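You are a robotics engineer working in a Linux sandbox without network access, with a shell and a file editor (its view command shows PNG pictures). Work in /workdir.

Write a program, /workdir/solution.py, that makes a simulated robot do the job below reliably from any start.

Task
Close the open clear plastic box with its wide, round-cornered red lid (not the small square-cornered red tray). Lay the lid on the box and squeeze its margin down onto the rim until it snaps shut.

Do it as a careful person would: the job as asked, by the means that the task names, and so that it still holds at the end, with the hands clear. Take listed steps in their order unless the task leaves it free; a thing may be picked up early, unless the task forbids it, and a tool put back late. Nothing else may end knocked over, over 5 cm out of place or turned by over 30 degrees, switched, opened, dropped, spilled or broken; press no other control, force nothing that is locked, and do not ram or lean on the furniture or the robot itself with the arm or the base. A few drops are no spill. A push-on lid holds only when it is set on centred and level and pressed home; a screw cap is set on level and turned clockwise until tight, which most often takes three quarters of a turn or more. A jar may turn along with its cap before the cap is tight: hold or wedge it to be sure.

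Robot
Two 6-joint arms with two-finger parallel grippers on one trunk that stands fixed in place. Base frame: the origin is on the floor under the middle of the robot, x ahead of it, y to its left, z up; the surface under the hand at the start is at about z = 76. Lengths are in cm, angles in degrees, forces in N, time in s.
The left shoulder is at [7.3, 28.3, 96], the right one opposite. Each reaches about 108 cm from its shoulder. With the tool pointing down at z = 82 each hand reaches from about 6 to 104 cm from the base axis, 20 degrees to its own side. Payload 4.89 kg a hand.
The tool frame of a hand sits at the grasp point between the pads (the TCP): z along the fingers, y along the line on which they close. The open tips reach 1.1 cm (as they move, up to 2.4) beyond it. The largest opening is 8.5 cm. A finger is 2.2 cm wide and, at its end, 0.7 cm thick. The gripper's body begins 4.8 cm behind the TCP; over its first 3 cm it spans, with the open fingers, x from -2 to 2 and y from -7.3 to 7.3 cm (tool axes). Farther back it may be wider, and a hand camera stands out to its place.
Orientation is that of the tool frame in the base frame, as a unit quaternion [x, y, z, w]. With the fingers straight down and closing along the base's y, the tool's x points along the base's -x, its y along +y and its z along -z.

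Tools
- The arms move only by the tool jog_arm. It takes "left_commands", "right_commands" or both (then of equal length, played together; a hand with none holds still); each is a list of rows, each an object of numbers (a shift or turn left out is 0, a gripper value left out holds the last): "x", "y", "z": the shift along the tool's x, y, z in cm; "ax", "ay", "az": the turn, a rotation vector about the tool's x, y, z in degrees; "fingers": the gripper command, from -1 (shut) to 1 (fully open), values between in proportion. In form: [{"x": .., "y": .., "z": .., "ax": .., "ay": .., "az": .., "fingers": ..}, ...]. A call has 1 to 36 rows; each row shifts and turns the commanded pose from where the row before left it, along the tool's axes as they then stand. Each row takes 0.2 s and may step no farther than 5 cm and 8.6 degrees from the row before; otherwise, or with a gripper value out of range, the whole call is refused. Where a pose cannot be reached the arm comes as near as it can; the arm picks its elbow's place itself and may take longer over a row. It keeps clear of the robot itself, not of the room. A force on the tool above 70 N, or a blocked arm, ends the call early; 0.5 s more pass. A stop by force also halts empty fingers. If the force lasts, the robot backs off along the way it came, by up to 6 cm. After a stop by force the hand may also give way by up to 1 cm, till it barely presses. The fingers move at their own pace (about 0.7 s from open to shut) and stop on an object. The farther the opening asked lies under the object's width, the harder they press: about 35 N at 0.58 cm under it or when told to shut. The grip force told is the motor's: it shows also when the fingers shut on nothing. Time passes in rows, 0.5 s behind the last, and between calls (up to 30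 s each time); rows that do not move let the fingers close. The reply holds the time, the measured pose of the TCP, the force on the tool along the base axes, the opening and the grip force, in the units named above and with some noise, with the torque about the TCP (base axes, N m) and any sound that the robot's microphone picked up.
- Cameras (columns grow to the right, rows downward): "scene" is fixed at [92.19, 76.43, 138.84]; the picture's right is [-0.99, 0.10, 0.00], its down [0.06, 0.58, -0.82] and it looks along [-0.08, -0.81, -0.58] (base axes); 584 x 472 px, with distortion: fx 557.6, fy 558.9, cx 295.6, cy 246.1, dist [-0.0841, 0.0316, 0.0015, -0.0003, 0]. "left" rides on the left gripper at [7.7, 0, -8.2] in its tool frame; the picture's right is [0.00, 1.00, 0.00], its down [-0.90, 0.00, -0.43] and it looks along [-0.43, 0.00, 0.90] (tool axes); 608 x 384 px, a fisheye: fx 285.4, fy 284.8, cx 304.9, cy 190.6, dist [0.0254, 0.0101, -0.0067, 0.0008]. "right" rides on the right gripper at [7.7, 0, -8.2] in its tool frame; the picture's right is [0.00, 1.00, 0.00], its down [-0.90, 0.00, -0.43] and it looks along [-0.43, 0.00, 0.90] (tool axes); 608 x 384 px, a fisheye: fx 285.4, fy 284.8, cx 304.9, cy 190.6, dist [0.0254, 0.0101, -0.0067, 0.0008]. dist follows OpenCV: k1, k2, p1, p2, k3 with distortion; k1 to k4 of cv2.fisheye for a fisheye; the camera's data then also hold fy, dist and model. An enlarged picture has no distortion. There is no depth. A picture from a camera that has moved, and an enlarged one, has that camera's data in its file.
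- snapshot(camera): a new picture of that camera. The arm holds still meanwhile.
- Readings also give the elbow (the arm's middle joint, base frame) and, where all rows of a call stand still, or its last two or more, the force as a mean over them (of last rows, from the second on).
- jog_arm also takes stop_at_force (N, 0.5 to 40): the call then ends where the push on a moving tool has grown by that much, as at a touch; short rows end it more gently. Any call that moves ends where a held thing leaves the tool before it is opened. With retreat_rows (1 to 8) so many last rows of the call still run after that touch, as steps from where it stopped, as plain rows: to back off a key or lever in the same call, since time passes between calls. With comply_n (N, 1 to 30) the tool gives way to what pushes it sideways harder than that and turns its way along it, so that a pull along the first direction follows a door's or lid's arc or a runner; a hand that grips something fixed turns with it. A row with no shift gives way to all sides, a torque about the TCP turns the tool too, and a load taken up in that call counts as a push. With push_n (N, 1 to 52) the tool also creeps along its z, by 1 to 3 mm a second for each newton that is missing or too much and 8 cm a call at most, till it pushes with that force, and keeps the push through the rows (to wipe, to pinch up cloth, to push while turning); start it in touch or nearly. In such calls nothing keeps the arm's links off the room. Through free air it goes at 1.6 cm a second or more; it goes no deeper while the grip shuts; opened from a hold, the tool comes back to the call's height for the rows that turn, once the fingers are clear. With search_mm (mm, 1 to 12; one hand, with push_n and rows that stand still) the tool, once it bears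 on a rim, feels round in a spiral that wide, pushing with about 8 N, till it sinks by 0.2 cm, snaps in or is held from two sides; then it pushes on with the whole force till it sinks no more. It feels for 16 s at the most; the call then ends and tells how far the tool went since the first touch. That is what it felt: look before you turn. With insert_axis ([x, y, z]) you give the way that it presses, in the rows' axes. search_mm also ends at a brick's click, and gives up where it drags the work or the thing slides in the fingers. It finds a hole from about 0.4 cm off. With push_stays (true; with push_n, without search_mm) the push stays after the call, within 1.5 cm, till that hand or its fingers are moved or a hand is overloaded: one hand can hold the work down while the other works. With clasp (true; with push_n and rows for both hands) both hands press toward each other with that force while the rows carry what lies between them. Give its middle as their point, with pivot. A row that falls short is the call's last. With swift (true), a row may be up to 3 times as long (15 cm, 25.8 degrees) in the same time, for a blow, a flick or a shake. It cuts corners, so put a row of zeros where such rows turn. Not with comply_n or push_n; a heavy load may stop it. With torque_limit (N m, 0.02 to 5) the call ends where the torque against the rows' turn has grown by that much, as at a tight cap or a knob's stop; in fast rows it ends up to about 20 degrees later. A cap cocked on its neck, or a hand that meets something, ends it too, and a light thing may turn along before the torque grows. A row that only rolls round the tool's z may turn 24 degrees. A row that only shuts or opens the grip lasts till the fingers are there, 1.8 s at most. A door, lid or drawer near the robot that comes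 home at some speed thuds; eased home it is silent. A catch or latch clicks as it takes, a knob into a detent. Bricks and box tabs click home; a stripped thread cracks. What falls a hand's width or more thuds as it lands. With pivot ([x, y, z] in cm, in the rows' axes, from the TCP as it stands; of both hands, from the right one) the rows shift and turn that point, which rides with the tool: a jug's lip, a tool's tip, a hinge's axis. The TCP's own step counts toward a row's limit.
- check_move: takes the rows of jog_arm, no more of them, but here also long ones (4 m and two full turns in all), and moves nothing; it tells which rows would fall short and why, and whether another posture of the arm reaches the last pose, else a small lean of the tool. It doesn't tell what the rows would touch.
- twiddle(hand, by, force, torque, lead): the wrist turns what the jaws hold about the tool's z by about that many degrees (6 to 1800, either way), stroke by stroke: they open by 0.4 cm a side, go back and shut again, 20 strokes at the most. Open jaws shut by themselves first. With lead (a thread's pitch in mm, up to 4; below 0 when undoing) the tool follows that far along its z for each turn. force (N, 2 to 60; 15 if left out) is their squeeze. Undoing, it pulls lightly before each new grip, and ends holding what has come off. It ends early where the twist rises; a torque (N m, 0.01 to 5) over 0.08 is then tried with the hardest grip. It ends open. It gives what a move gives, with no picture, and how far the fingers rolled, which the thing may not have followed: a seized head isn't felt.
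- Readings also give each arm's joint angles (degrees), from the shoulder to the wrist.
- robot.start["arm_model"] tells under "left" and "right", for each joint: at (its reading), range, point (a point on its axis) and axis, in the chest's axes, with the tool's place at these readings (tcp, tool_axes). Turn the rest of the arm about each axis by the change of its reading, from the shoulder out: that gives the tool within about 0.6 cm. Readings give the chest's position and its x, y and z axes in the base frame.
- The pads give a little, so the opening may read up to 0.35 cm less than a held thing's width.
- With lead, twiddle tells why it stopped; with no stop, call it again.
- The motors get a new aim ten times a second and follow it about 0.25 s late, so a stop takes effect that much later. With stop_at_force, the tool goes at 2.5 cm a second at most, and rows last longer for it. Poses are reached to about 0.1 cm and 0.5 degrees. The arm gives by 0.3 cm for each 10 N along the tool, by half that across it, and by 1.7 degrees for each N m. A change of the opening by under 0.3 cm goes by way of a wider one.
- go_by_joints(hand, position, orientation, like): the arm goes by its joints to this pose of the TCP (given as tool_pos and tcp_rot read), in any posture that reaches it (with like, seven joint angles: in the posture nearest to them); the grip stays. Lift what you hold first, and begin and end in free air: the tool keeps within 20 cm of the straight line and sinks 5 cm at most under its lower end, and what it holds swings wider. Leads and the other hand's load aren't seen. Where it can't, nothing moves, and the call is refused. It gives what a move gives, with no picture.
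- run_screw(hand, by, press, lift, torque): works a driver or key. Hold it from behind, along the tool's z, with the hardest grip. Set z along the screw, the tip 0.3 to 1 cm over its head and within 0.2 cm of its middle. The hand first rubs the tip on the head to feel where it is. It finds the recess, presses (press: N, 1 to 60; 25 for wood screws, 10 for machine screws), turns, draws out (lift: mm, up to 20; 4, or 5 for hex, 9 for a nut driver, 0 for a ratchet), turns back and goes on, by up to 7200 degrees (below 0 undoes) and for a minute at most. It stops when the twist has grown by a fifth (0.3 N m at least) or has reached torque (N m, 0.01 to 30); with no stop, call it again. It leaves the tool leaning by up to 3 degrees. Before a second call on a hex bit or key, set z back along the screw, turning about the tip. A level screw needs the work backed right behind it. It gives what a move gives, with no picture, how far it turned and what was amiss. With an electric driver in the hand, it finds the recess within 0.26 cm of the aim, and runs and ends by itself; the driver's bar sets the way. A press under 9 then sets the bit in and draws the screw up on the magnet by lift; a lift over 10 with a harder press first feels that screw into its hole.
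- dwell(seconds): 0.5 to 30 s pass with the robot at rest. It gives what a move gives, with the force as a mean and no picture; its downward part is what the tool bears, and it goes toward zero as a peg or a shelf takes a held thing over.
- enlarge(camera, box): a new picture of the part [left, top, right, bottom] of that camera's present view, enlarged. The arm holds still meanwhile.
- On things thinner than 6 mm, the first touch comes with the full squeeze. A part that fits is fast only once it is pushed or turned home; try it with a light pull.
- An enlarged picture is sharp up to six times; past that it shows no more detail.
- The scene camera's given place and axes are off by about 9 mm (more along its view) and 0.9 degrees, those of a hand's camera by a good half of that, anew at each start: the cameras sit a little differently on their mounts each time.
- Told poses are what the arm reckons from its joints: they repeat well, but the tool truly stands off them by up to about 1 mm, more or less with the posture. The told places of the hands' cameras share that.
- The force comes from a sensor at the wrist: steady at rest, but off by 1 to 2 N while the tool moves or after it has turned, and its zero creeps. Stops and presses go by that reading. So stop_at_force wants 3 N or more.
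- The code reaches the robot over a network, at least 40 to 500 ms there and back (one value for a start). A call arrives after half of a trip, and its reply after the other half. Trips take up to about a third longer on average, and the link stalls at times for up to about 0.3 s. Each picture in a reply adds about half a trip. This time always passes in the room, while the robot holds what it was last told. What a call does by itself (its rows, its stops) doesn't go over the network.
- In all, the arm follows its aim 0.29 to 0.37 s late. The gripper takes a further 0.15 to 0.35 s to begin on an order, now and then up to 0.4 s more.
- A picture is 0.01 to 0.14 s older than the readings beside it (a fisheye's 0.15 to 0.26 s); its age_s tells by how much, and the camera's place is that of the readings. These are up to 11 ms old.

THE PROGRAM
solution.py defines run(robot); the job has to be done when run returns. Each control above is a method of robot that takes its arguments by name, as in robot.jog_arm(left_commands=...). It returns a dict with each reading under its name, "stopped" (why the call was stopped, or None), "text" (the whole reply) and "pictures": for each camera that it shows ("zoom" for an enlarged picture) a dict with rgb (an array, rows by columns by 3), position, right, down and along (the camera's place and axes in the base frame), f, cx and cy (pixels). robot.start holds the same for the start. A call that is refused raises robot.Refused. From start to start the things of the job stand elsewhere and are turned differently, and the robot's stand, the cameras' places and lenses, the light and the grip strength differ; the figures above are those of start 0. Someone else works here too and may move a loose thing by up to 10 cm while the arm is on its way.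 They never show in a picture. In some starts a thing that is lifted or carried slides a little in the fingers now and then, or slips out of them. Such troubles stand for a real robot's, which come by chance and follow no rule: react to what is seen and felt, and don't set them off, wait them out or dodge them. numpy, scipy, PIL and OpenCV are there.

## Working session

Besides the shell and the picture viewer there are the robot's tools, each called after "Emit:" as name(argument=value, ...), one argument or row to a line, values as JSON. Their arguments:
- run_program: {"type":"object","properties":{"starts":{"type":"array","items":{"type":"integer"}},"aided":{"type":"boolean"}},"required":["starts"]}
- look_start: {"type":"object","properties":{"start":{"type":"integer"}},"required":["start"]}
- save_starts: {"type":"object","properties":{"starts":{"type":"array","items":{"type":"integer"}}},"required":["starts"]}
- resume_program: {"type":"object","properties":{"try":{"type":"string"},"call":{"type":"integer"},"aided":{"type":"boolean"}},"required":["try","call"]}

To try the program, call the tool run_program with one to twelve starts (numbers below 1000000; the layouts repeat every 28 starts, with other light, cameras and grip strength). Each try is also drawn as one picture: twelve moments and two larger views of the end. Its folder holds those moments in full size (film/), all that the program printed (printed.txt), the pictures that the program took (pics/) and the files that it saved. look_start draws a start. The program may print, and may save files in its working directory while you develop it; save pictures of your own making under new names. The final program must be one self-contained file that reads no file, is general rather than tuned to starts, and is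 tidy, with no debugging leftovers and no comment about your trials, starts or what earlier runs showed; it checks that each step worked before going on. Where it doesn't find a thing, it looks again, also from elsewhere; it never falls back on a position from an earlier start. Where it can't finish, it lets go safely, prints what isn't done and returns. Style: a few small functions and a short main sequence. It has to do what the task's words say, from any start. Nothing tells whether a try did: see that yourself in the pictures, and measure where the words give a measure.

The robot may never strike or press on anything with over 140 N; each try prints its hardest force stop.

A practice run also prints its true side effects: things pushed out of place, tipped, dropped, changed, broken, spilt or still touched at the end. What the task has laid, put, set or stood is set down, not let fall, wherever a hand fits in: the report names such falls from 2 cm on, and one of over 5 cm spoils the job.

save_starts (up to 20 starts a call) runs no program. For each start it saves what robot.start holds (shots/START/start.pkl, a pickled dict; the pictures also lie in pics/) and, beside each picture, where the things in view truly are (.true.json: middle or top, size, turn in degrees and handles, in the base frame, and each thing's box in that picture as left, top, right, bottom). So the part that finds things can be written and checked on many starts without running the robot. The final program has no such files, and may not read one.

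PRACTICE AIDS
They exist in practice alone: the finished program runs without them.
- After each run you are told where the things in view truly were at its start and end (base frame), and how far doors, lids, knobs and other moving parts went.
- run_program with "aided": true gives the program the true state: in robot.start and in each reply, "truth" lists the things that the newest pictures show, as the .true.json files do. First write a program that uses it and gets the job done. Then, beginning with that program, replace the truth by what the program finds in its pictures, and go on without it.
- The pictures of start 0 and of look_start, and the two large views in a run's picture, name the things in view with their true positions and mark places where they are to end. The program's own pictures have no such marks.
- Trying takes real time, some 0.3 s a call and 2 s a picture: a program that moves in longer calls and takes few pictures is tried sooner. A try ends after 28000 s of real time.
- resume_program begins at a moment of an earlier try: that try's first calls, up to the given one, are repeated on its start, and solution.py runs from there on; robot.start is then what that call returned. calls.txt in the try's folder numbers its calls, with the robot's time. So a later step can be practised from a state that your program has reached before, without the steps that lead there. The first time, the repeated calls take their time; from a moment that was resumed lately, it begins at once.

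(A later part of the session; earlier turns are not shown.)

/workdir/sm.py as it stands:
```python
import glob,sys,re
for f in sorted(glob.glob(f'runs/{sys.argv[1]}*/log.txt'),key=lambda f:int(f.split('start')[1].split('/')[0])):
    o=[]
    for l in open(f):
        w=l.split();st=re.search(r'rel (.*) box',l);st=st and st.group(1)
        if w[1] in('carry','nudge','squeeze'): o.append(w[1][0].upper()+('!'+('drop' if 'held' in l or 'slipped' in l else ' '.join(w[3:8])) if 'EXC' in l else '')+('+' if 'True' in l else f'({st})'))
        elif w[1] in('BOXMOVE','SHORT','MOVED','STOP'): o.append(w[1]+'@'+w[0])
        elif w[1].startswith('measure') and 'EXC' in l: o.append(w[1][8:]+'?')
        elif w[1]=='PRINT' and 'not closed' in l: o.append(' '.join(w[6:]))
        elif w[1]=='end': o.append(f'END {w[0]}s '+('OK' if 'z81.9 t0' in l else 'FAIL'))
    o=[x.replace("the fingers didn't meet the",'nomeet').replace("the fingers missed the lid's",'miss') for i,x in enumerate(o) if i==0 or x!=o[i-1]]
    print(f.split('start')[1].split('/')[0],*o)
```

Emit:
run_program(
  starts=[6,7,9,11,14,15,17,18,19,25],
  aided=true,
)

```text
start 6: the program ran to its end; ended at 205 s after 114 calls; force stops 0; side effects: none; picture: runs/051_start6/film.png
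truly, at the start (base frame, cm): lidded plastic box middle [103.6, 27.4, 79.0], turned 151.0 degrees; brass hex nut middle [69.3, -36.8, 78.5], turned -133.0 degrees; flat digital scale tare button middle [79.1, -28.9, 77.9], slid to -0.0 (shut 0.0, open 0.2); M8 thread gauge middle [69.3, -36.8, 77.7], turned -133.0 degrees; M6 thread gauge middle [63.6, -42.4, 77.7], turned -136.0 degrees; lid middle [81.3, -7.8, 77.8], turned -135.0 degrees; flat digital scale middle [89.1, -31.1, 76.9], turned -135.0 degrees; thin hex bolt middle [56.1, -50.0, 77.8], turned -135.0 degrees; bench sponge middle [80.6, -48.1, 77.6]; beech bolt stand middle [53.7, -52.3, 77.2], turned -135.0 degrees; glass cleaner bottle trigger middle [90.6, -55.3, 94.0], turned to -0.0 degrees (shut 0.0, open 20.0)
truly, at the end (base frame, cm): lidded plastic box middle [103.7, 26.8, 79.0], turned 151.0 degrees; thick hex bolt middle [51.4, -54.7, 78.2], turned -135.0 degrees; beech bolt stand middle [53.7, -52.3, 77.2], turned -135.0 degrees; marker pen middle [62.2, -55.1, 76.9], turned -127.0 degrees; M6 thread gauge middle [63.6, -42.4, 77.7], turned -136.0 degrees; brass hex nut middle [69.3, -36.8, 78.5], turned -133.0 degrees; M8 thread gauge middle [69.3, -36.8, 77.7], turned -133.0 degrees
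truly, parts that move: flat digital scale tare button slides from 0 (shut) to 2 (open) mm: -0 at the start, -0 to -0 on the way, -0 at the end; glass cleaner bottle trigger turns from 0 (shut) to 20 (open) degrees: -0 at the start, -0 to -0 on the way, -0 at the end

start 7: the program ran to its end; ended at 223 s after 110 calls; force stops 0; side effects: none; picture: runs/051_start7/film.png
truly, at the start (base frame, cm): lidded plastic box middle [102.7, 27.5, 79.0], turned -76.0 degrees; lid middle [81.3, -7.8, 77.8], turned -135.0 degrees; brass hex nut middle [69.3, -36.8, 78.5], turned -133.0 degrees; flat digital scale tare button middle [79.1, -28.9, 77.9], slid to -0.0 (shut 0.0, open 0.2); M8 thread gauge middle [69.3, -36.8, 77.7], turned -133.0 degrees
truly, at the end (base frame, cm): lidded plastic box middle [103.2, 26.9, 79.0], turned -77.0 degrees; thick hex bolt middle [51.4, -54.7, 78.2], turned -135.0 degrees; beech bolt stand middle [53.7, -52.3, 77.2], turned -135.0 degrees; marker pen middle [62.2, -55.1, 76.9], turned -127.0 degrees; M6 thread gauge middle [63.6, -42.4, 77.7], turned -136.0 degrees; M8 thread gauge middle [69.3, -36.8, 77.7], turned -133.0 degrees
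truly, parts that move: flat digital scale tare button slides from 0 (shut) to 2 (open) mm: -0 at the start, -0 to -0 on the way, -0 at the end

start 9: the program ran to its end; ended at 247 s after 103 calls; force stops 0; side effects: none; picture: runs/051_start9/film.png
truly, at the start (base frame, cm): lidded plastic box middle [99.1, -2.5, 79.0], turned 49.0 degrees; brass hex nut middle [69.3, -43.8, 78.5], turned -133.0 degrees; M8 thread gauge middle [69.3, -43.8, 77.7], turned -133.0 degrees; flat digital scale tare button middle [79.1, -36.0, 77.9], slid to -0.0 (shut 0.0, open 0.2); M6 thread gauge middle [63.6, -49.5, 77.7], turned -136.0 degrees; lid middle [81.3, -14.8, 77.8], turned -135.0 degrees; thin hex bolt middle [56.1, -57.0, 77.8], turned -135.0 degrees; beech bolt stand middle [53.8, -59.4, 77.2], turned -135.0 degrees; flat digital scale middle [89.1, -38.2, 76.9], turned -135.0 degrees; thick hex bolt middle [51.4, -61.7, 78.2], turned -135.0 degrees; bench sponge middle [80.6, -55.1, 77.6]; marker pen middle [62.2, -62.2, 76.9], turned -127.0 degrees
truly, at the end (base frame, cm): lidded plastic box middle [99.8, -2.1, 79.0], turned 49.0 degrees; thick hex bolt middle [51.4, -61.7, 78.2], turned -135.0 degrees; beech bolt stand middle [53.8, -59.4, 77.2], turned -135.0 degrees; M6 thread gauge middle [63.6, -49.5, 77.7], turned -136.0 degrees; marker pen middle [62.2, -62.2, 76.9], turned -127.0 degrees; M8 thread gauge middle [69.3, -43.8, 77.7], turned -133.0 degrees
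truly, parts that move: flat digital scale tare button slides from 0 (shut) to 2 (open) mm: -0 at the start, -0 to -0 on the way, -0 at the end

start 11: the program ran to its end; ended at 209 s after 106 calls; force stops 0; side effects: none; picture: runs/051_start11/film.png
truly, at the start (base frame, cm): lidded plastic box middle [107.8, 24.7, 79.0], turned 27.0 degrees; lid middle [81.3, -7.8, 77.8], turned -135.0 degrees; brass hex nut middle [69.3, -36.8, 78.5], turned -133.0 degrees; M8 thread gauge middle [69.3, -36.8, 77.7], turned -133.0 degrees; flat digital scale tare button middle [79.1, -28.9, 77.9], slid to -0.0 (shut 0.0, open 0.2); M6 thread gauge middle [63.6, -42.4, 77.7], turned -136.0 degrees
truly, at the end (base frame, cm): lidded plastic box middle [108.3, 24.9, 79.0], turned 27.0 degrees; thick hex bolt middle [51.4, -54.7, 78.2], turned -135.0 degrees; beech bolt stand middle [53.7, -52.3, 77.2], turned -135.0 degrees; marker pen middle [62.2, -55.1, 76.9], turned -127.0 degrees; M6 thread gauge middle [63.6, -42.4, 77.7], turned -136.0 degrees; M8 thread gauge middle [69.3, -36.8, 77.7], turned -133.0 degrees
truly, parts that move: flat digital scale tare button slides from 0 (shut) to 2 (open) mm: -0 at the start, -0 to -0 on the way, -0 at the end

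start 14: the program ran to its end; ended at 194 s after 96 calls; force stops 0; side effects: none; picture: runs/051_start14/film.png
truly, at the start (base frame, cm): lidded plastic box middle [108.1, 29.8, 79.0], turned -177.0 degrees; brass hex nut middle [72.8, -33.2, 78.5], turned -133.0 degrees; M8 thread gauge middle [72.8, -33.2, 77.7], turned -133.0 degrees; flat digital scale tare button middle [82.7, -25.4, 77.9], slid to -0.0 (shut 0.0, open 0.2); M6 thread gauge middle [67.2, -38.9, 77.7], turned -136.0 degrees; lid middle [84.9, -4.2, 77.8], turned -135.0 degrees; thin hex bolt middle [59.6, -46.4, 77.8], turned -135.0 degrees; beech bolt stand middle [57.3, -48.8, 77.2], turned -135.0 degrees; flat digital scale middle [92.6, -27.6, 76.9], turned -135.0 degrees; thick hex bolt middle [54.9, -51.1, 78.2], turned -135.0 degrees; bench sponge middle [84.2, -44.5, 77.6]; marker pen middle [65.8, -51.6, 76.9], turned -127.0 degrees
truly, at the end (base frame, cm): lidded plastic box middle [108.4, 29.8, 79.0], turned -177.0 degrees; thick hex bolt middle [54.9, -51.1, 78.2], turned -135.0 degrees; beech bolt stand middle [57.3, -48.8, 77.2], turned -135.0 degrees; marker pen middle [65.8, -51.6, 76.9], turned -127.0 degrees; M6 thread gauge middle [67.2, -38.9, 77.7], turned -136.0 degrees
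truly, parts that move: flat digital scale tare button slides from 0 (shut) to 2 (open) mm: -0 at the start, -0 to -0 on the way, -0 at the end

start 15: the program ran to its end; ended at 483 s after 269 calls; force stops 0; side effects: none; picture: runs/051_start15/film.png
truly, at the start (base frame, cm): lidded plastic box middle [104.4, 13.6, 79.0], turned 130.0 degrees; brass hex nut middle [69.3, -36.8, 78.5], turned -133.0 degrees; M8 thread gauge middle [69.3, -36.8, 77.7], turned -133.0 degrees; lid middle [81.3, -7.8, 77.8], turned -135.0 degrees; flat digital scale tare button middle [79.1, -28.9, 77.9], slid to -0.0 (shut 0.0, open 0.2); M6 thread gauge middle [63.6, -42.4, 77.7], turned -136.0 degrees
truly, at the end (base frame, cm): lidded plastic box middle [105.0, 13.5, 79.0], turned 128.0 degrees; thick hex bolt middle [51.4, -54.7, 78.2], turned -135.0 degrees; beech bolt stand middle [53.7, -52.3, 77.2], turned -135.0 degrees; marker pen middle [62.2, -55.2, 76.9], turned -127.0 degrees; M6 thread gauge middle [63.6, -42.4, 77.7], turned -136.0 degrees; M8 thread gauge middle [69.3, -36.8, 77.7], turned -133.0 degrees
truly, parts that move: flat digital scale tare button slides from 0 (shut) to 2 (open) mm: -0 at the start, -0 to -0 on the way, -0 at the end; glass cleaner bottle trigger turns from 0 (shut) to 20 (open) degrees: -0 at the start, -0 to -0 on the way, -0 at the end

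start 17: the program ran to its end; ended at 179 s after 92 calls; force stops 0; side effects: none; picture: runs/051_start17/film.png
truly, at the start (base frame, cm): lidded plastic box middle [102.9, 27.8, 79.0], turned -50.0 degrees; lid middle [81.3, -7.8, 77.8], turned -135.0 degrees; brass hex nut middle [69.3, -36.8, 78.5], turned -133.0 degrees; flat digital scale tare button middle [79.1, -28.9, 77.9], slid to -0.0 (shut 0.0, open 0.2); M8 thread gauge middle [69.3, -36.8, 77.7], turned -133.0 degrees; M6 thread gauge middle [63.6, -42.4, 77.7], turned -136.0 degrees
truly, at the end (base frame, cm): lidded plastic box middle [103.5, 27.8, 79.0], turned -49.0 degrees; thick hex bolt middle [51.4, -54.7, 78.2], turned -135.0 degrees; beech bolt stand middle [53.7, -52.3, 77.2], turned -135.0 degrees; marker pen middle [62.2, -55.1, 76.9], turned -127.0 degrees; M6 thread gauge middle [63.6, -42.4, 77.7], turned -136.0 degrees; M8 thread gauge middle [69.3, -36.8, 77.7], turned -133.0 degrees
truly, parts that move: flat digital scale tare button slides from 0 (shut) to 2 (open) mm: -0 at the start, -0 to -0 on the way, -0 at the end

start 18: the program ran to its end; ended at 358 s after 196 calls; force stops 0; side effects: none; picture: runs/051_start18/film.png
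truly, at the start (base frame, cm): lidded plastic box middle [105.1, 18.2, 79.0], turned -34.0 degrees; brass hex nut middle [69.3, -36.8, 78.5], turned -133.0 degrees; flat digital scale tare button middle [79.1, -28.9, 77.9], slid to -0.0 (shut 0.0, open 0.2); M8 thread gauge middle [69.3, -36.8, 77.7], turned -133.0 degrees; lid middle [81.3, -7.8, 77.8], turned -135.0 degrees; M6 thread gauge middle [63.6, -42.4, 77.7], turned -136.0 degrees; flat digital scale middle [89.1, -31.1, 76.9], turned -135.0 degrees; thin hex bolt middle [56.1, -50.0, 77.8], turned -135.0 degrees; bench sponge middle [80.6, -48.1, 77.6]; beech bolt stand middle [53.7, -52.3, 77.2], turned -135.0 degrees; marker pen middle [62.2, -55.1, 76.9], turned -127.0 degrees; thick hex bolt middle [51.4, -54.7, 78.2], turned -135.0 degrees; glass cleaner bottle trigger middle [90.6, -55.3, 94.0], turned to -0.0 degrees (shut 0.0, open 20.0)
truly, at the end (base frame, cm): lidded plastic box middle [105.5, 18.0, 79.0], turned -34.0 degrees; thick hex bolt middle [51.4, -54.7, 78.2], turned -135.0 degrees; beech bolt stand middle [53.7, -52.3, 77.2], turned -135.0 degrees; marker pen middle [62.2, -55.1, 76.9], turned -127.0 degrees; M6 thread gauge middle [63.6, -42.4, 77.7], turned -136.0 degrees; M8 thread gauge middle [69.3, -36.8, 77.7], turned -133.0 degrees
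truly, parts that move: flat digital scale tare button slides from 0 (shut) to 2 (open) mm: -0 at the start, -0 to -0 on the way, -0 at the end; glass cleaner bottle trigger turns from 0 (shut) to 20 (open) degrees: -0 at the start, -0 to -0 on the way, -0 at the end

start 19: the program ran to its end; ended at 183 s after 94 calls; force stops 0; side effects: none; picture: runs/051_start19/film.png
truly, at the start (base frame, cm): lidded plastic box middle [96.9, 8.1, 79.0], turned -62.0 degrees; brass hex nut middle [69.3, -36.8, 78.5], turned -133.0 degrees; M8 thread gauge middle [69.3, -36.8, 77.7], turned -133.0 degrees; flat digital scale tare button middle [79.1, -28.9, 77.9], slid to -0.0 (shut 0.0, open 0.2); lid middle [81.3, -7.8, 77.8], turned -135.0 degrees; M6 thread gauge middle [63.6, -42.4, 77.7], turned -136.0 degrees; thin hex bolt middle [56.1, -50.0, 77.8], turned -135.0 degrees; flat digital scale middle [89.1, -31.1, 76.9], turned -135.0 degrees
truly, at the end (base frame, cm): lidded plastic box middle [97.3, 7.8, 79.0], turned -61.0 degrees; thick hex bolt middle [51.4, -54.7, 78.2], turned -135.0 degrees; beech bolt stand middle [53.7, -52.3, 77.2], turned -135.0 degrees; marker pen middle [62.2, -55.2, 76.9], turned -127.0 degrees; M6 thread gauge middle [63.6, -42.4, 77.7], turned -136.0 degrees; brass hex nut middle [69.3, -36.8, 78.5], turned -133.0 degrees; M8 thread gauge middle [69.3, -36.8, 77.7], turned -133.0 degrees
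truly, parts that move: flat digital scale tare button slides from 0 (shut) to 2 (open) mm: -0 at the start, -0 to -0 on the way, -0 at the end

start 25: the program ran to its end; ended at 325 s after 179 calls; force stops 0; side effects: none; picture: runs/051_start25/film.png
truly, at the start (base frame, cm): lidded plastic box middle [102.3, 15.6, 79.0], turned 146.0 degrees; brass hex nut middle [69.3, -36.8, 78.5], turned -133.0 degrees; M8 thread gauge middle [69.3, -36.8, 77.7], turned -133.0 degrees; M6 thread gauge middle [63.6, -42.4, 77.7], turned -136.0 degrees; thin hex bolt middle [56.1, -50.0, 77.8], turned -135.0 degrees; flat digital scale tare button middle [79.1, -28.9, 77.9], slid to -0.0 (shut 0.0, open 0.2); beech bolt stand middle [53.7, -52.3, 77.2], turned -135.0 degrees; thick hex bolt middle [51.4, -54.7, 78.2], turned -135.0 degrees; lid middle [81.3, -7.8, 77.8], turned -135.0 degrees
truly, at the end (base frame, cm): lidded plastic box middle [102.8, 15.3, 79.0], turned 146.0 degrees; thick hex bolt middle [51.4, -54.7, 78.2], turned -135.0 degrees; beech bolt stand middle [53.7, -52.3, 77.2], turned -135.0 degrees; thin hex bolt middle [56.1, -50.0, 77.8], turned -135.0 degrees; marker pen middle [62.2, -55.2, 76.9], turned -127.0 degrees; M6 thread gauge middle [63.6, -42.4, 77.7], turned -136.0 degrees; brass hex nut middle [69.3, -36.8, 78.5], turned -133.0 degrees; M8 thread gauge middle [69.3, -36.8, 77.7], turned -133.0 degrees
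truly, parts that move: flat digital scale tare button slides from 0 (shut) to 2 (open) mm: -0 at the start, -0 to -0 on the way, -0 at the end; glass cleaner bottle trigger turns from 0 (shut) to 20 (open) degrees: -0 at the start, -0 to -0 on the way, -0 at the end
```

```bash
cd /workdir && python3 sm.py 051
```

```text
6 C!drop(4.0 39.2 74 z77.8 t0) C!drop(-0.1 0.8 54 z82.9 t0) C(1.5 -1.2 -6 z83.0 t12) N(1.1 0.0 0 z82.8 t8) N(0.0 0.0 0 z82.1 t0) S(0.0 0.0 0 z81.9 t0) END 205s OK
7 C!drop(3.7 -5.5 -22 z81.5 t33) C!miss(3.8 -5.1 -16 z81.7 t40) C!drop(0.1 -2.4 -1 z82.4 t14) C(-0.7 -0.2 1 z83.1 t10) N(0.1 -0.0 0 z82.1 t0) S(0.0 0.0 0 z81.9 t0) END 223s OK
9 C!drop(-9.1 3.1 -8 z81.2 t25) C!drop(-8.3 3.3 -9 z81.3 t26) C(-0.7 0.3 1 z83.0 t10) N(0.1 0.1 0 z82.1 t0) S(0.0 0.0 0 z81.9 t0) END 247s OK
11 C!drop(-26.9 -11.9 13 z77.8 t0) C!drop(-9.9 -4.9 23 z80.9 t21) C(-0.5 0.0 1 z82.8 t7) N(0.0 0.1 0 z82.1 t0) S(0.0 0.0 0 z81.9 t0) END 209s OK
14 C!drop(6.9 8.0 36 z81.1 t23) C!drop(7.6 5.1 23 z81.2 t25) C(1.1 0.0 -1 z82.8 t7) N(-0.1 0.0 0 z82.1 t0) S(0.0 0.0 0 z81.9 t0) END 194s OK
15 C!drop(1.6 7.2 -8 z79.9 t43) lid? box? C(-1.8 31.6 -85 z77.8 t0) C!drop(0.5 11.9 -35 z77.8 t0) box? C(0.9 -0.1 0 z82.8 t7) N(-0.0 -0.0 0 z82.1 t0) S(-0.0 0.0 0 z81.9 t0) END 483s OK
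17 C!drop(0.6 -3.9 -55 z83.0 t7) C!drop(-0.6 -0.8 -8 z83.0 t11) N(-1.0 0.1 1 z82.8 t7) N(0.1 -0.1 0 z82.1 t0) S(0.0 -0.0 0 z81.9 t0) END 179s OK
18 C!drop(-3.7 -19.4 62 z77.8 t0) box? C!drop(-7.4 -15.7 66 z77.8 t0) box? C!drop(-11.4 -13.7 68 z77.8 t0) C(-0.8 0.1 0 z82.8 t7) N(0.0 -0.0 0 z82.1 t0) S(0.0 0.0 0 z81.9 t0) END 358s OK
19 C!drop(2.1 -7.2 -45 z81.5 t28) C!drop(-0.6 -0.7 -2 z83.0 t10) N(-0.8 -0.2 1 z83.0 t10) N(0.1 -0.0 0 z82.1 t0) S(0.0 0.0 0 z81.9 t0) END 183s OK
25 C!drop(5.0 31.0 78 z77.8 t0) box? C!drop(1.2 -0.2 68 z82.9 t0) C(0.6 0.0 0 z82.8 t7) N(0.0 0.0 1 z82.1 t0) S(0.0 0.0 0 z81.9 t0) END 325s OK
```

```bash
cd /workdir && ls && cat mk.sh && wc -l parts/* && cat parts/a_geom.py parts/b_arm.py parts/c_cam.py
```

```text
__pycache__
carry.py
dev.py
ed.py
lay.py
lg.py
lib0.py
mk.sh
mkds.py
mkl.py
mkl2.py
mont.py
my
old
parts
pics
pr.sh
rp.py
runs
shots
sm.py
solution.py
st.py
start0
t1.py
t10.py
t11.py
t12.py
t13.py
t14.py
t15.py
t16.py
t17.py
t18.py
t19.py
t2.py
t20.py
t3.py
t4.py
t5.py
t6.py
t7.py
t8.py
t9.py
vis.py
cat parts/[a-w]_*.py $@ > solution.py && python3 -m py_compile solution.py && wc -l solution.py
  108 parts/a_geom.py
  118 parts/b_arm.py
   57 parts/c_cam.py
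   54 parts/d_lid.py
   33 parts/e_box.py
   45 parts/f_find.py
  120 parts/g_work.py
   82 parts/h_main.py
   46 parts/x_capture.py
   42 parts/x_capture2.py
   25 parts/x_collect.py
   11 parts/x_drop.py
   24 parts/x_grips.py
   56 parts/x_log.py
   35 parts/x_nudge.py
   12 parts/x_pinch.py
   18 parts/x_press.py
    3 parts/x_t.py
   46 parts/x_var.py
  935 total
"""Close the clear plastic box with its red lid. Lengths are in cm, angles in degrees, forces in N.

The lid is wider than the jaws, so it is pinched by its raised margin. It is laid on the box a little short,
nudged forward until it drops round the rim, and squeezed down on both margins until it snaps.
"""
from collections import namedtuple
from contextlib import suppress
from itertools import product

import cv2
import numpy as np
from scipy.ndimage import gaussian_filter, map_coordinates
from scipy.optimize import least_squares, minimize
from scipy.spatial.transform import Rotation

DESK = 76.0
RIM_Z = DESK + 5.75                     # middle of the bead round the box's mouth
LYING_Z = DESK + 1.85                   # middle of the lid as it stands on its tabs on the desk
SEATED_Z = DESK + 6.1                   # middle of the lid as it sits round the rim
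RECESS = 0.45                           # floor of the lid's recess, above the lid's middle
STRETCH = 80.0                          # upper arm and forearm, short of straight
FLIP = np.diag([-1.0, 1, -1, 1])        # hand frame (z up the fingers, x ahead) <-> tool frame
LEANS = range(0, 70, 3)                 # how far a hand may lean back to gain reach
HAND_SHAPE = np.array([*product((-1.3, 1.3), (-3.5, 0, 3.5), [1.5]), *product((-2, 2), (-5.5, 0, 5.5), [5]),
                       *product((-9.8, -5.6), (-2.2, 2.2), [8.5])])
inv = np.linalg.inv


class Failed(Exception):
    """A step didn't work and may be tried again."""


class Missing(Exception):
    """The job can't be finished."""


# ---------------------------------------------------------------- geometry

def frame(x=0.0, y=0.0, z=0.0, lean_x=0.0, lean_y=0.0, yaw=0.0):
    """A 4 x 4 pose: turned by yaw about z, then leant about a level axis."""
    pose = np.eye(4)
    lean = Rotation.from_rotvec([lean_x, lean_y, 0], degrees=True)
    pose[:3, :3] = (lean * Rotation.from_euler("z", yaw, degrees=True)).as_matrix()
    pose[:3, 3] = x, y, z
    return pose


def figures(pose):
    """The six arguments of frame() that give this pose."""
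    x, y, z, w = Rotation.from_matrix(pose[:3, :3]).as_quat()
    lean = Rotation.from_quat([x, y, z, w]) * Rotation.from_quat([0, 0, -z, w])
    return np.r_[pose[:3, 3], lean.as_rotvec(degrees=True)[:2], wrap(2 * bearing((w, z)))]


def wrap(angle):
    return (angle + 180) % 360 - 180


def bearing(vector):
    return np.degrees(np.arctan2(vector[1], vector[0]))


def unit(angle):
    return np.array([np.cos(np.radians(angle)), np.sin(np.radians(angle))]).T


def tilt(pose):
    return np.degrees(np.arccos(min(pose[2, 2], 1)))


def apart(a, b):
    return np.linalg.norm(a[:3, 3] - b[:3, 3])


def toward(a, b, distance):
    """The x and y that lie on the way from one pose to another, at most that far from the first."""
    way = b[:2, 3] - a[:2, 3]
    return a[:2, 3] + min(np.linalg.norm(way), distance) * unit(bearing(way))


def raised(pose, height):
    return frame(z=height) @ pose


def level(pose, z):
    return frame(*pose[:2, 3], z, yaw=figures(pose)[5])


def placed(pose, points):
    return points @ pose[:3, :3].T + pose[:3, 3]


def ring(length, width, radius, z, count):
    """Evenly spaced points on a rectangle with round corners, and their outward bearings."""
    angles = np.concatenate([np.linspace(a, a + 90, 16) for a in (0, 90, 180, 270)])
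    corners = np.repeat([[1, 1], [-1, 1], [-1, -1], [1, -1]], 16, 0) * (np.array([length, width]) / 2 - radius)
    line = np.vstack([[length / 2, 0], corners + radius * unit(angles), [length / 2, 0]])
    way = np.r_[0, np.cumsum(np.linalg.norm(np.diff(line, axis=0), axis=1))]
    x, y, out = (np.interp(np.arange(count) * way[-1] / count, way, v) for v in (*line.T, np.r_[0, angles, 360]))
    return np.c_[x, y, np.full(count, z)], out


LAID_ON = frame(-0.6, 0, 0.8, lean_y=-6.5)     # from its seat: a little short, with the near tab outside the rim
RIM, RIM_OUT = ring(15.55, 8.35, 2.4, 0, 240)
LID_FACE = np.vstack([ring(16.5 - 2 * inset, 9.5 - 2 * inset, 1.5, 0, 60)[0] for inset in (0.3, 1, 3)])
LID_SHAPE = np.vstack([ring(16.9 - 2 * inset, 9.7 - 2 * inset, 2.97 - inset, z, 90)[0]
                       for inset, z in ((0, -0.93), (0, 0.58), (0.15, 0.76), (0.5, 0.85))])


# ---------------------------------------------------------------- the arms

class Arm:
    def __init__(self, robot, name):
        self.robot, self.name, self.reply = robot, name, robot.start
        self.base = np.add(robot.start["chest position"], robot.start["arm_model"][name]["point"][0])
        self.rest = frame(*(self.base + [36, 8 * np.sign(self.base[1]), 12]))
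        self.mount = np.zeros(3)        # how far its camera sits off the told place
        self.missed = []                # hand poses at which a pinch has failed
        self.heard_snap = False
        self.other = None

    def read(self, what):
        return np.array(self.reply[f"{self.name}_{what}"], float)

    @property
    def pose(self):
        tool = frame(*self.read("tool_pos"))
        tool[:3, :3] = Rotation.from_quat(self.read("tcp_rot")).as_matrix()
        return tool @ FLIP

    def outward(self, pose):
        return bearing(pose[:3, 3] - self.base)

    def roll(self, pose):
        """About how far the wrist is rolled from its middle at this pose."""
        return wrap(figures(pose)[5] - self.outward(pose))

    def excess(self, pose):
        """How far this pose lies beyond the arm's stretch."""
        wrist = placed(pose, np.array([0, 0, 24.2])) - self.base
        lean = bearing((pose[2, 2], -pose[:2, 2] @ unit(self.outward(pose))))
        ahead = np.sqrt(max(wrist[:2] @ wrist[:2] - 13.3 ** 2, 0))
        return np.linalg.norm([ahead, wrist[2]] - 10 * unit(lean)) - STRETCH

    def reaches(self, pose):
        return self.excess(pose) < -1 and abs(self.roll(pose)) < 150 and apart(pose, self.other.rest) > 32

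    def drawn_in(self, pose):
        return frame(*(-max(self.excess(pose), 0) * unit(self.outward(pose)))) @ pose

    def way(self, start, end, step, held):
        """Hand poses that take what is held along a straight line, without rolling the wrist past its stop."""
        a, b = figures(start @ held), figures(end @ held)
        swing = self.outward(end) + self.roll(end) - self.outward(start) - self.roll(start)
        b[5] = a[5] + swing + wrap(b[5] - a[5] - swing)
        count = int(max(np.linalg.norm((b - a)[:3]) / step, np.linalg.norm((b - a)[3:] / [4, 4, 8]))) + 1
        return [self.drawn_in(frame(*values) @ inv(held)) for values in np.linspace(a, b, count + 1)]

    def rows(self, start, end, step, held=np.eye(4)):
        way = self.way(start, end, step, held)
        steps = [FLIP @ inv(a) @ b @ FLIP for a, b in zip(way, way[1:])]
        return [dict(zip(("x", "y", "z", "ax", "ay", "az"),
                         np.r_[s[:3, 3], Rotation.from_matrix(s[:3, :3]).as_rotvec(degrees=True)].tolist()))
                for s in steps]

    def jog(self, rows, **options):
        for first in range(0, len(rows), 36):
            try:
                self.reply = self.robot.jog_arm(**{f"{self.name}_commands": rows[first:first + 36]}, **options)
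            except self.robot.Refused as refusal:
                raise Failed(refusal) from None
            self.heard_snap |= "heard: snap" in self.reply["text"]
            if self.reply["stopped"]:
                break
        return self.reply["stopped"]

    def move(self, *poses, step=4.0, held=np.eye(4)):
        way = [self.pose, *poses]
        stopped = self.jog([row for a, b in zip(way, way[1:]) for row in self.rows(a, b, step, held)])
        if stopped or apart(self.pose, poses[-1]) > 1:
            raise Failed(stopped or f"the {self.name} hand fell short")

    def feel(self, pose, force):
        """Creep toward the pose; tell whether something met the hand with that force."""
        return bool(self.jog(self.rows(self.pose, pose, 0.15), stop_at_force=force))

    def fingers(self, gap):
        self.jog([{"fingers": gap / 4.25 - 1}, {}])
        return self.read("finger_gap")

    def travel(self, *poses):
        """Draw the hand up clear of the work, then go through the poses."""
        self.move(self.pose @ frame(z=max(DESK + 15 - self.pose[2, 3], 0) / self.pose[2, 2]), *poses)

    def park(self):
        if apart(self.pose, self.rest) > 1:
            self.travel(self.rest)

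    def go(self, *poses):
        self.other.park()
        self.travel(*poses)

    def aim(self, thing, roll, distance):
        """Point the hand's camera at the thing, as upright as the reach allows."""
        out = self.outward(thing)
        for lean in range(0, 60, 4):
            pose = frame(*thing[:3, 3], *(lean * unit(out - 90)), out + roll) @ frame(2.8, 0, distance)
            if self.reaches(pose):
                return self.go(pose)
        raise Failed("the place is too far off to look at")

    def rolls(self):
        """Three turns of the wrist to look from, the nearest first."""
        return (-80, 0, 80) if self.roll(self.pose) < 0 else (80, 0, -80)

    def glance(self, thing, roll):
        self.aim(thing, roll, 26)
        return self.robot.snapshot(camera=self.name)["pictures"][self.name]

    def close_views(self, thing):
        pictures = []
        for roll in self.rolls():
            self.aim(thing, roll, 20)
            pictures.append(self.robot.enlarge(camera=self.name, box=[185, 0, 425, 235])["pictures"]["zoom"])
        return pictures


# ---------------------------------------------------------------- pictures

def camera_pose(picture):
    pose = frame(*picture["position"])
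    pose[:3, :3] = np.array([picture["right"], picture["down"], picture["along"]]).T
    return pose


def project(picture, points, mount):
    """Pixels at which points show; mount corrects the camera's told place."""
    local = placed(inv(camera_pose(picture)), points) - mount
    flat = local[..., :2] / np.maximum(local[..., 2:], 1e-3)
    radius = np.maximum(np.linalg.norm(flat, axis=-1, keepdims=True), 1e-9)
    if picture.get("model") == "fisheye":
        angle = np.arctan(radius)
        flat = flat / radius * angle * np.polyval([*picture["dist"][::-1], 1], angle ** 2)
    elif "dist" in picture:
        flat = flat * np.polyval([*picture["dist"][1::-1], 1], np.minimum(radius ** 2, 1))
    return flat * [picture["f"], picture.get("fy", picture["f"])] + [picture["cx"], picture["cy"]]


class Square:
    """A level square round a place, in cells, onto which pictures are mapped."""

    def __init__(self, place, half, cell, mount=np.zeros(3)):
        self.corner, self.size, self.cell, self.mount = place[:3, 3] - [half, half, 0], 2 * half, cell, mount

    def view(self, picture):
        steps = np.arange(0, self.size, self.cell)
        grid = np.stack(np.meshgrid(steps, steps, 0), -1)[:, :, 0] + self.corner
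        smooth = cv2.GaussianBlur(picture["rgb"].astype(np.float32), (0, 0), 0.6)
        return cv2.remap(smooth, project(picture, grid, self.mount).astype(np.float32), None, cv2.INTER_LINEAR)

    def match(self, field, points, weights):
        """The pose at which the weighted points gather most of a complex field, and its score."""
        reach = int(9.5 / self.cell)

        def cells(x, y, yaw):
            return placed(frame(x, y, yaw=yaw), points).T[1::-1] / self.cell

        def scores(yaw):
            pattern = np.zeros((2 * reach + 1,) * 2, complex)
            np.add.at(pattern, tuple(cells(0, 0, yaw).round().astype(int) + reach), weights(yaw))
            layers = (np.dstack([a.real, a.imag]).astype(np.float32) for a in (field, pattern))
            return cv2.matchTemplate(*layers, cv2.TM_CCORR)

        def misfit(values):
            return -np.mean(map_coordinates(field, cells(*values), order=1) / weights(values[2])).real

        maps = np.array([scores(yaw) for yaw in range(0, 180, 3)])
        turn, row, column = np.unravel_index(maps.argmax(), maps.shape)
        first = np.array([(column + reach) * self.cell, (row + reach) * self.cell, 3 * turn])
        simplex = first + np.eye(4, 3) * [self.cell, self.cell, 1]
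        fit = minimize(misfit, first, method="Nelder-Mead", options={"initial_simplex": simplex, "xatol": 0.01})
        return frame(*(self.corner + [*fit.x[:2], 0]), yaw=fit.x[2]), -fit.fun
```

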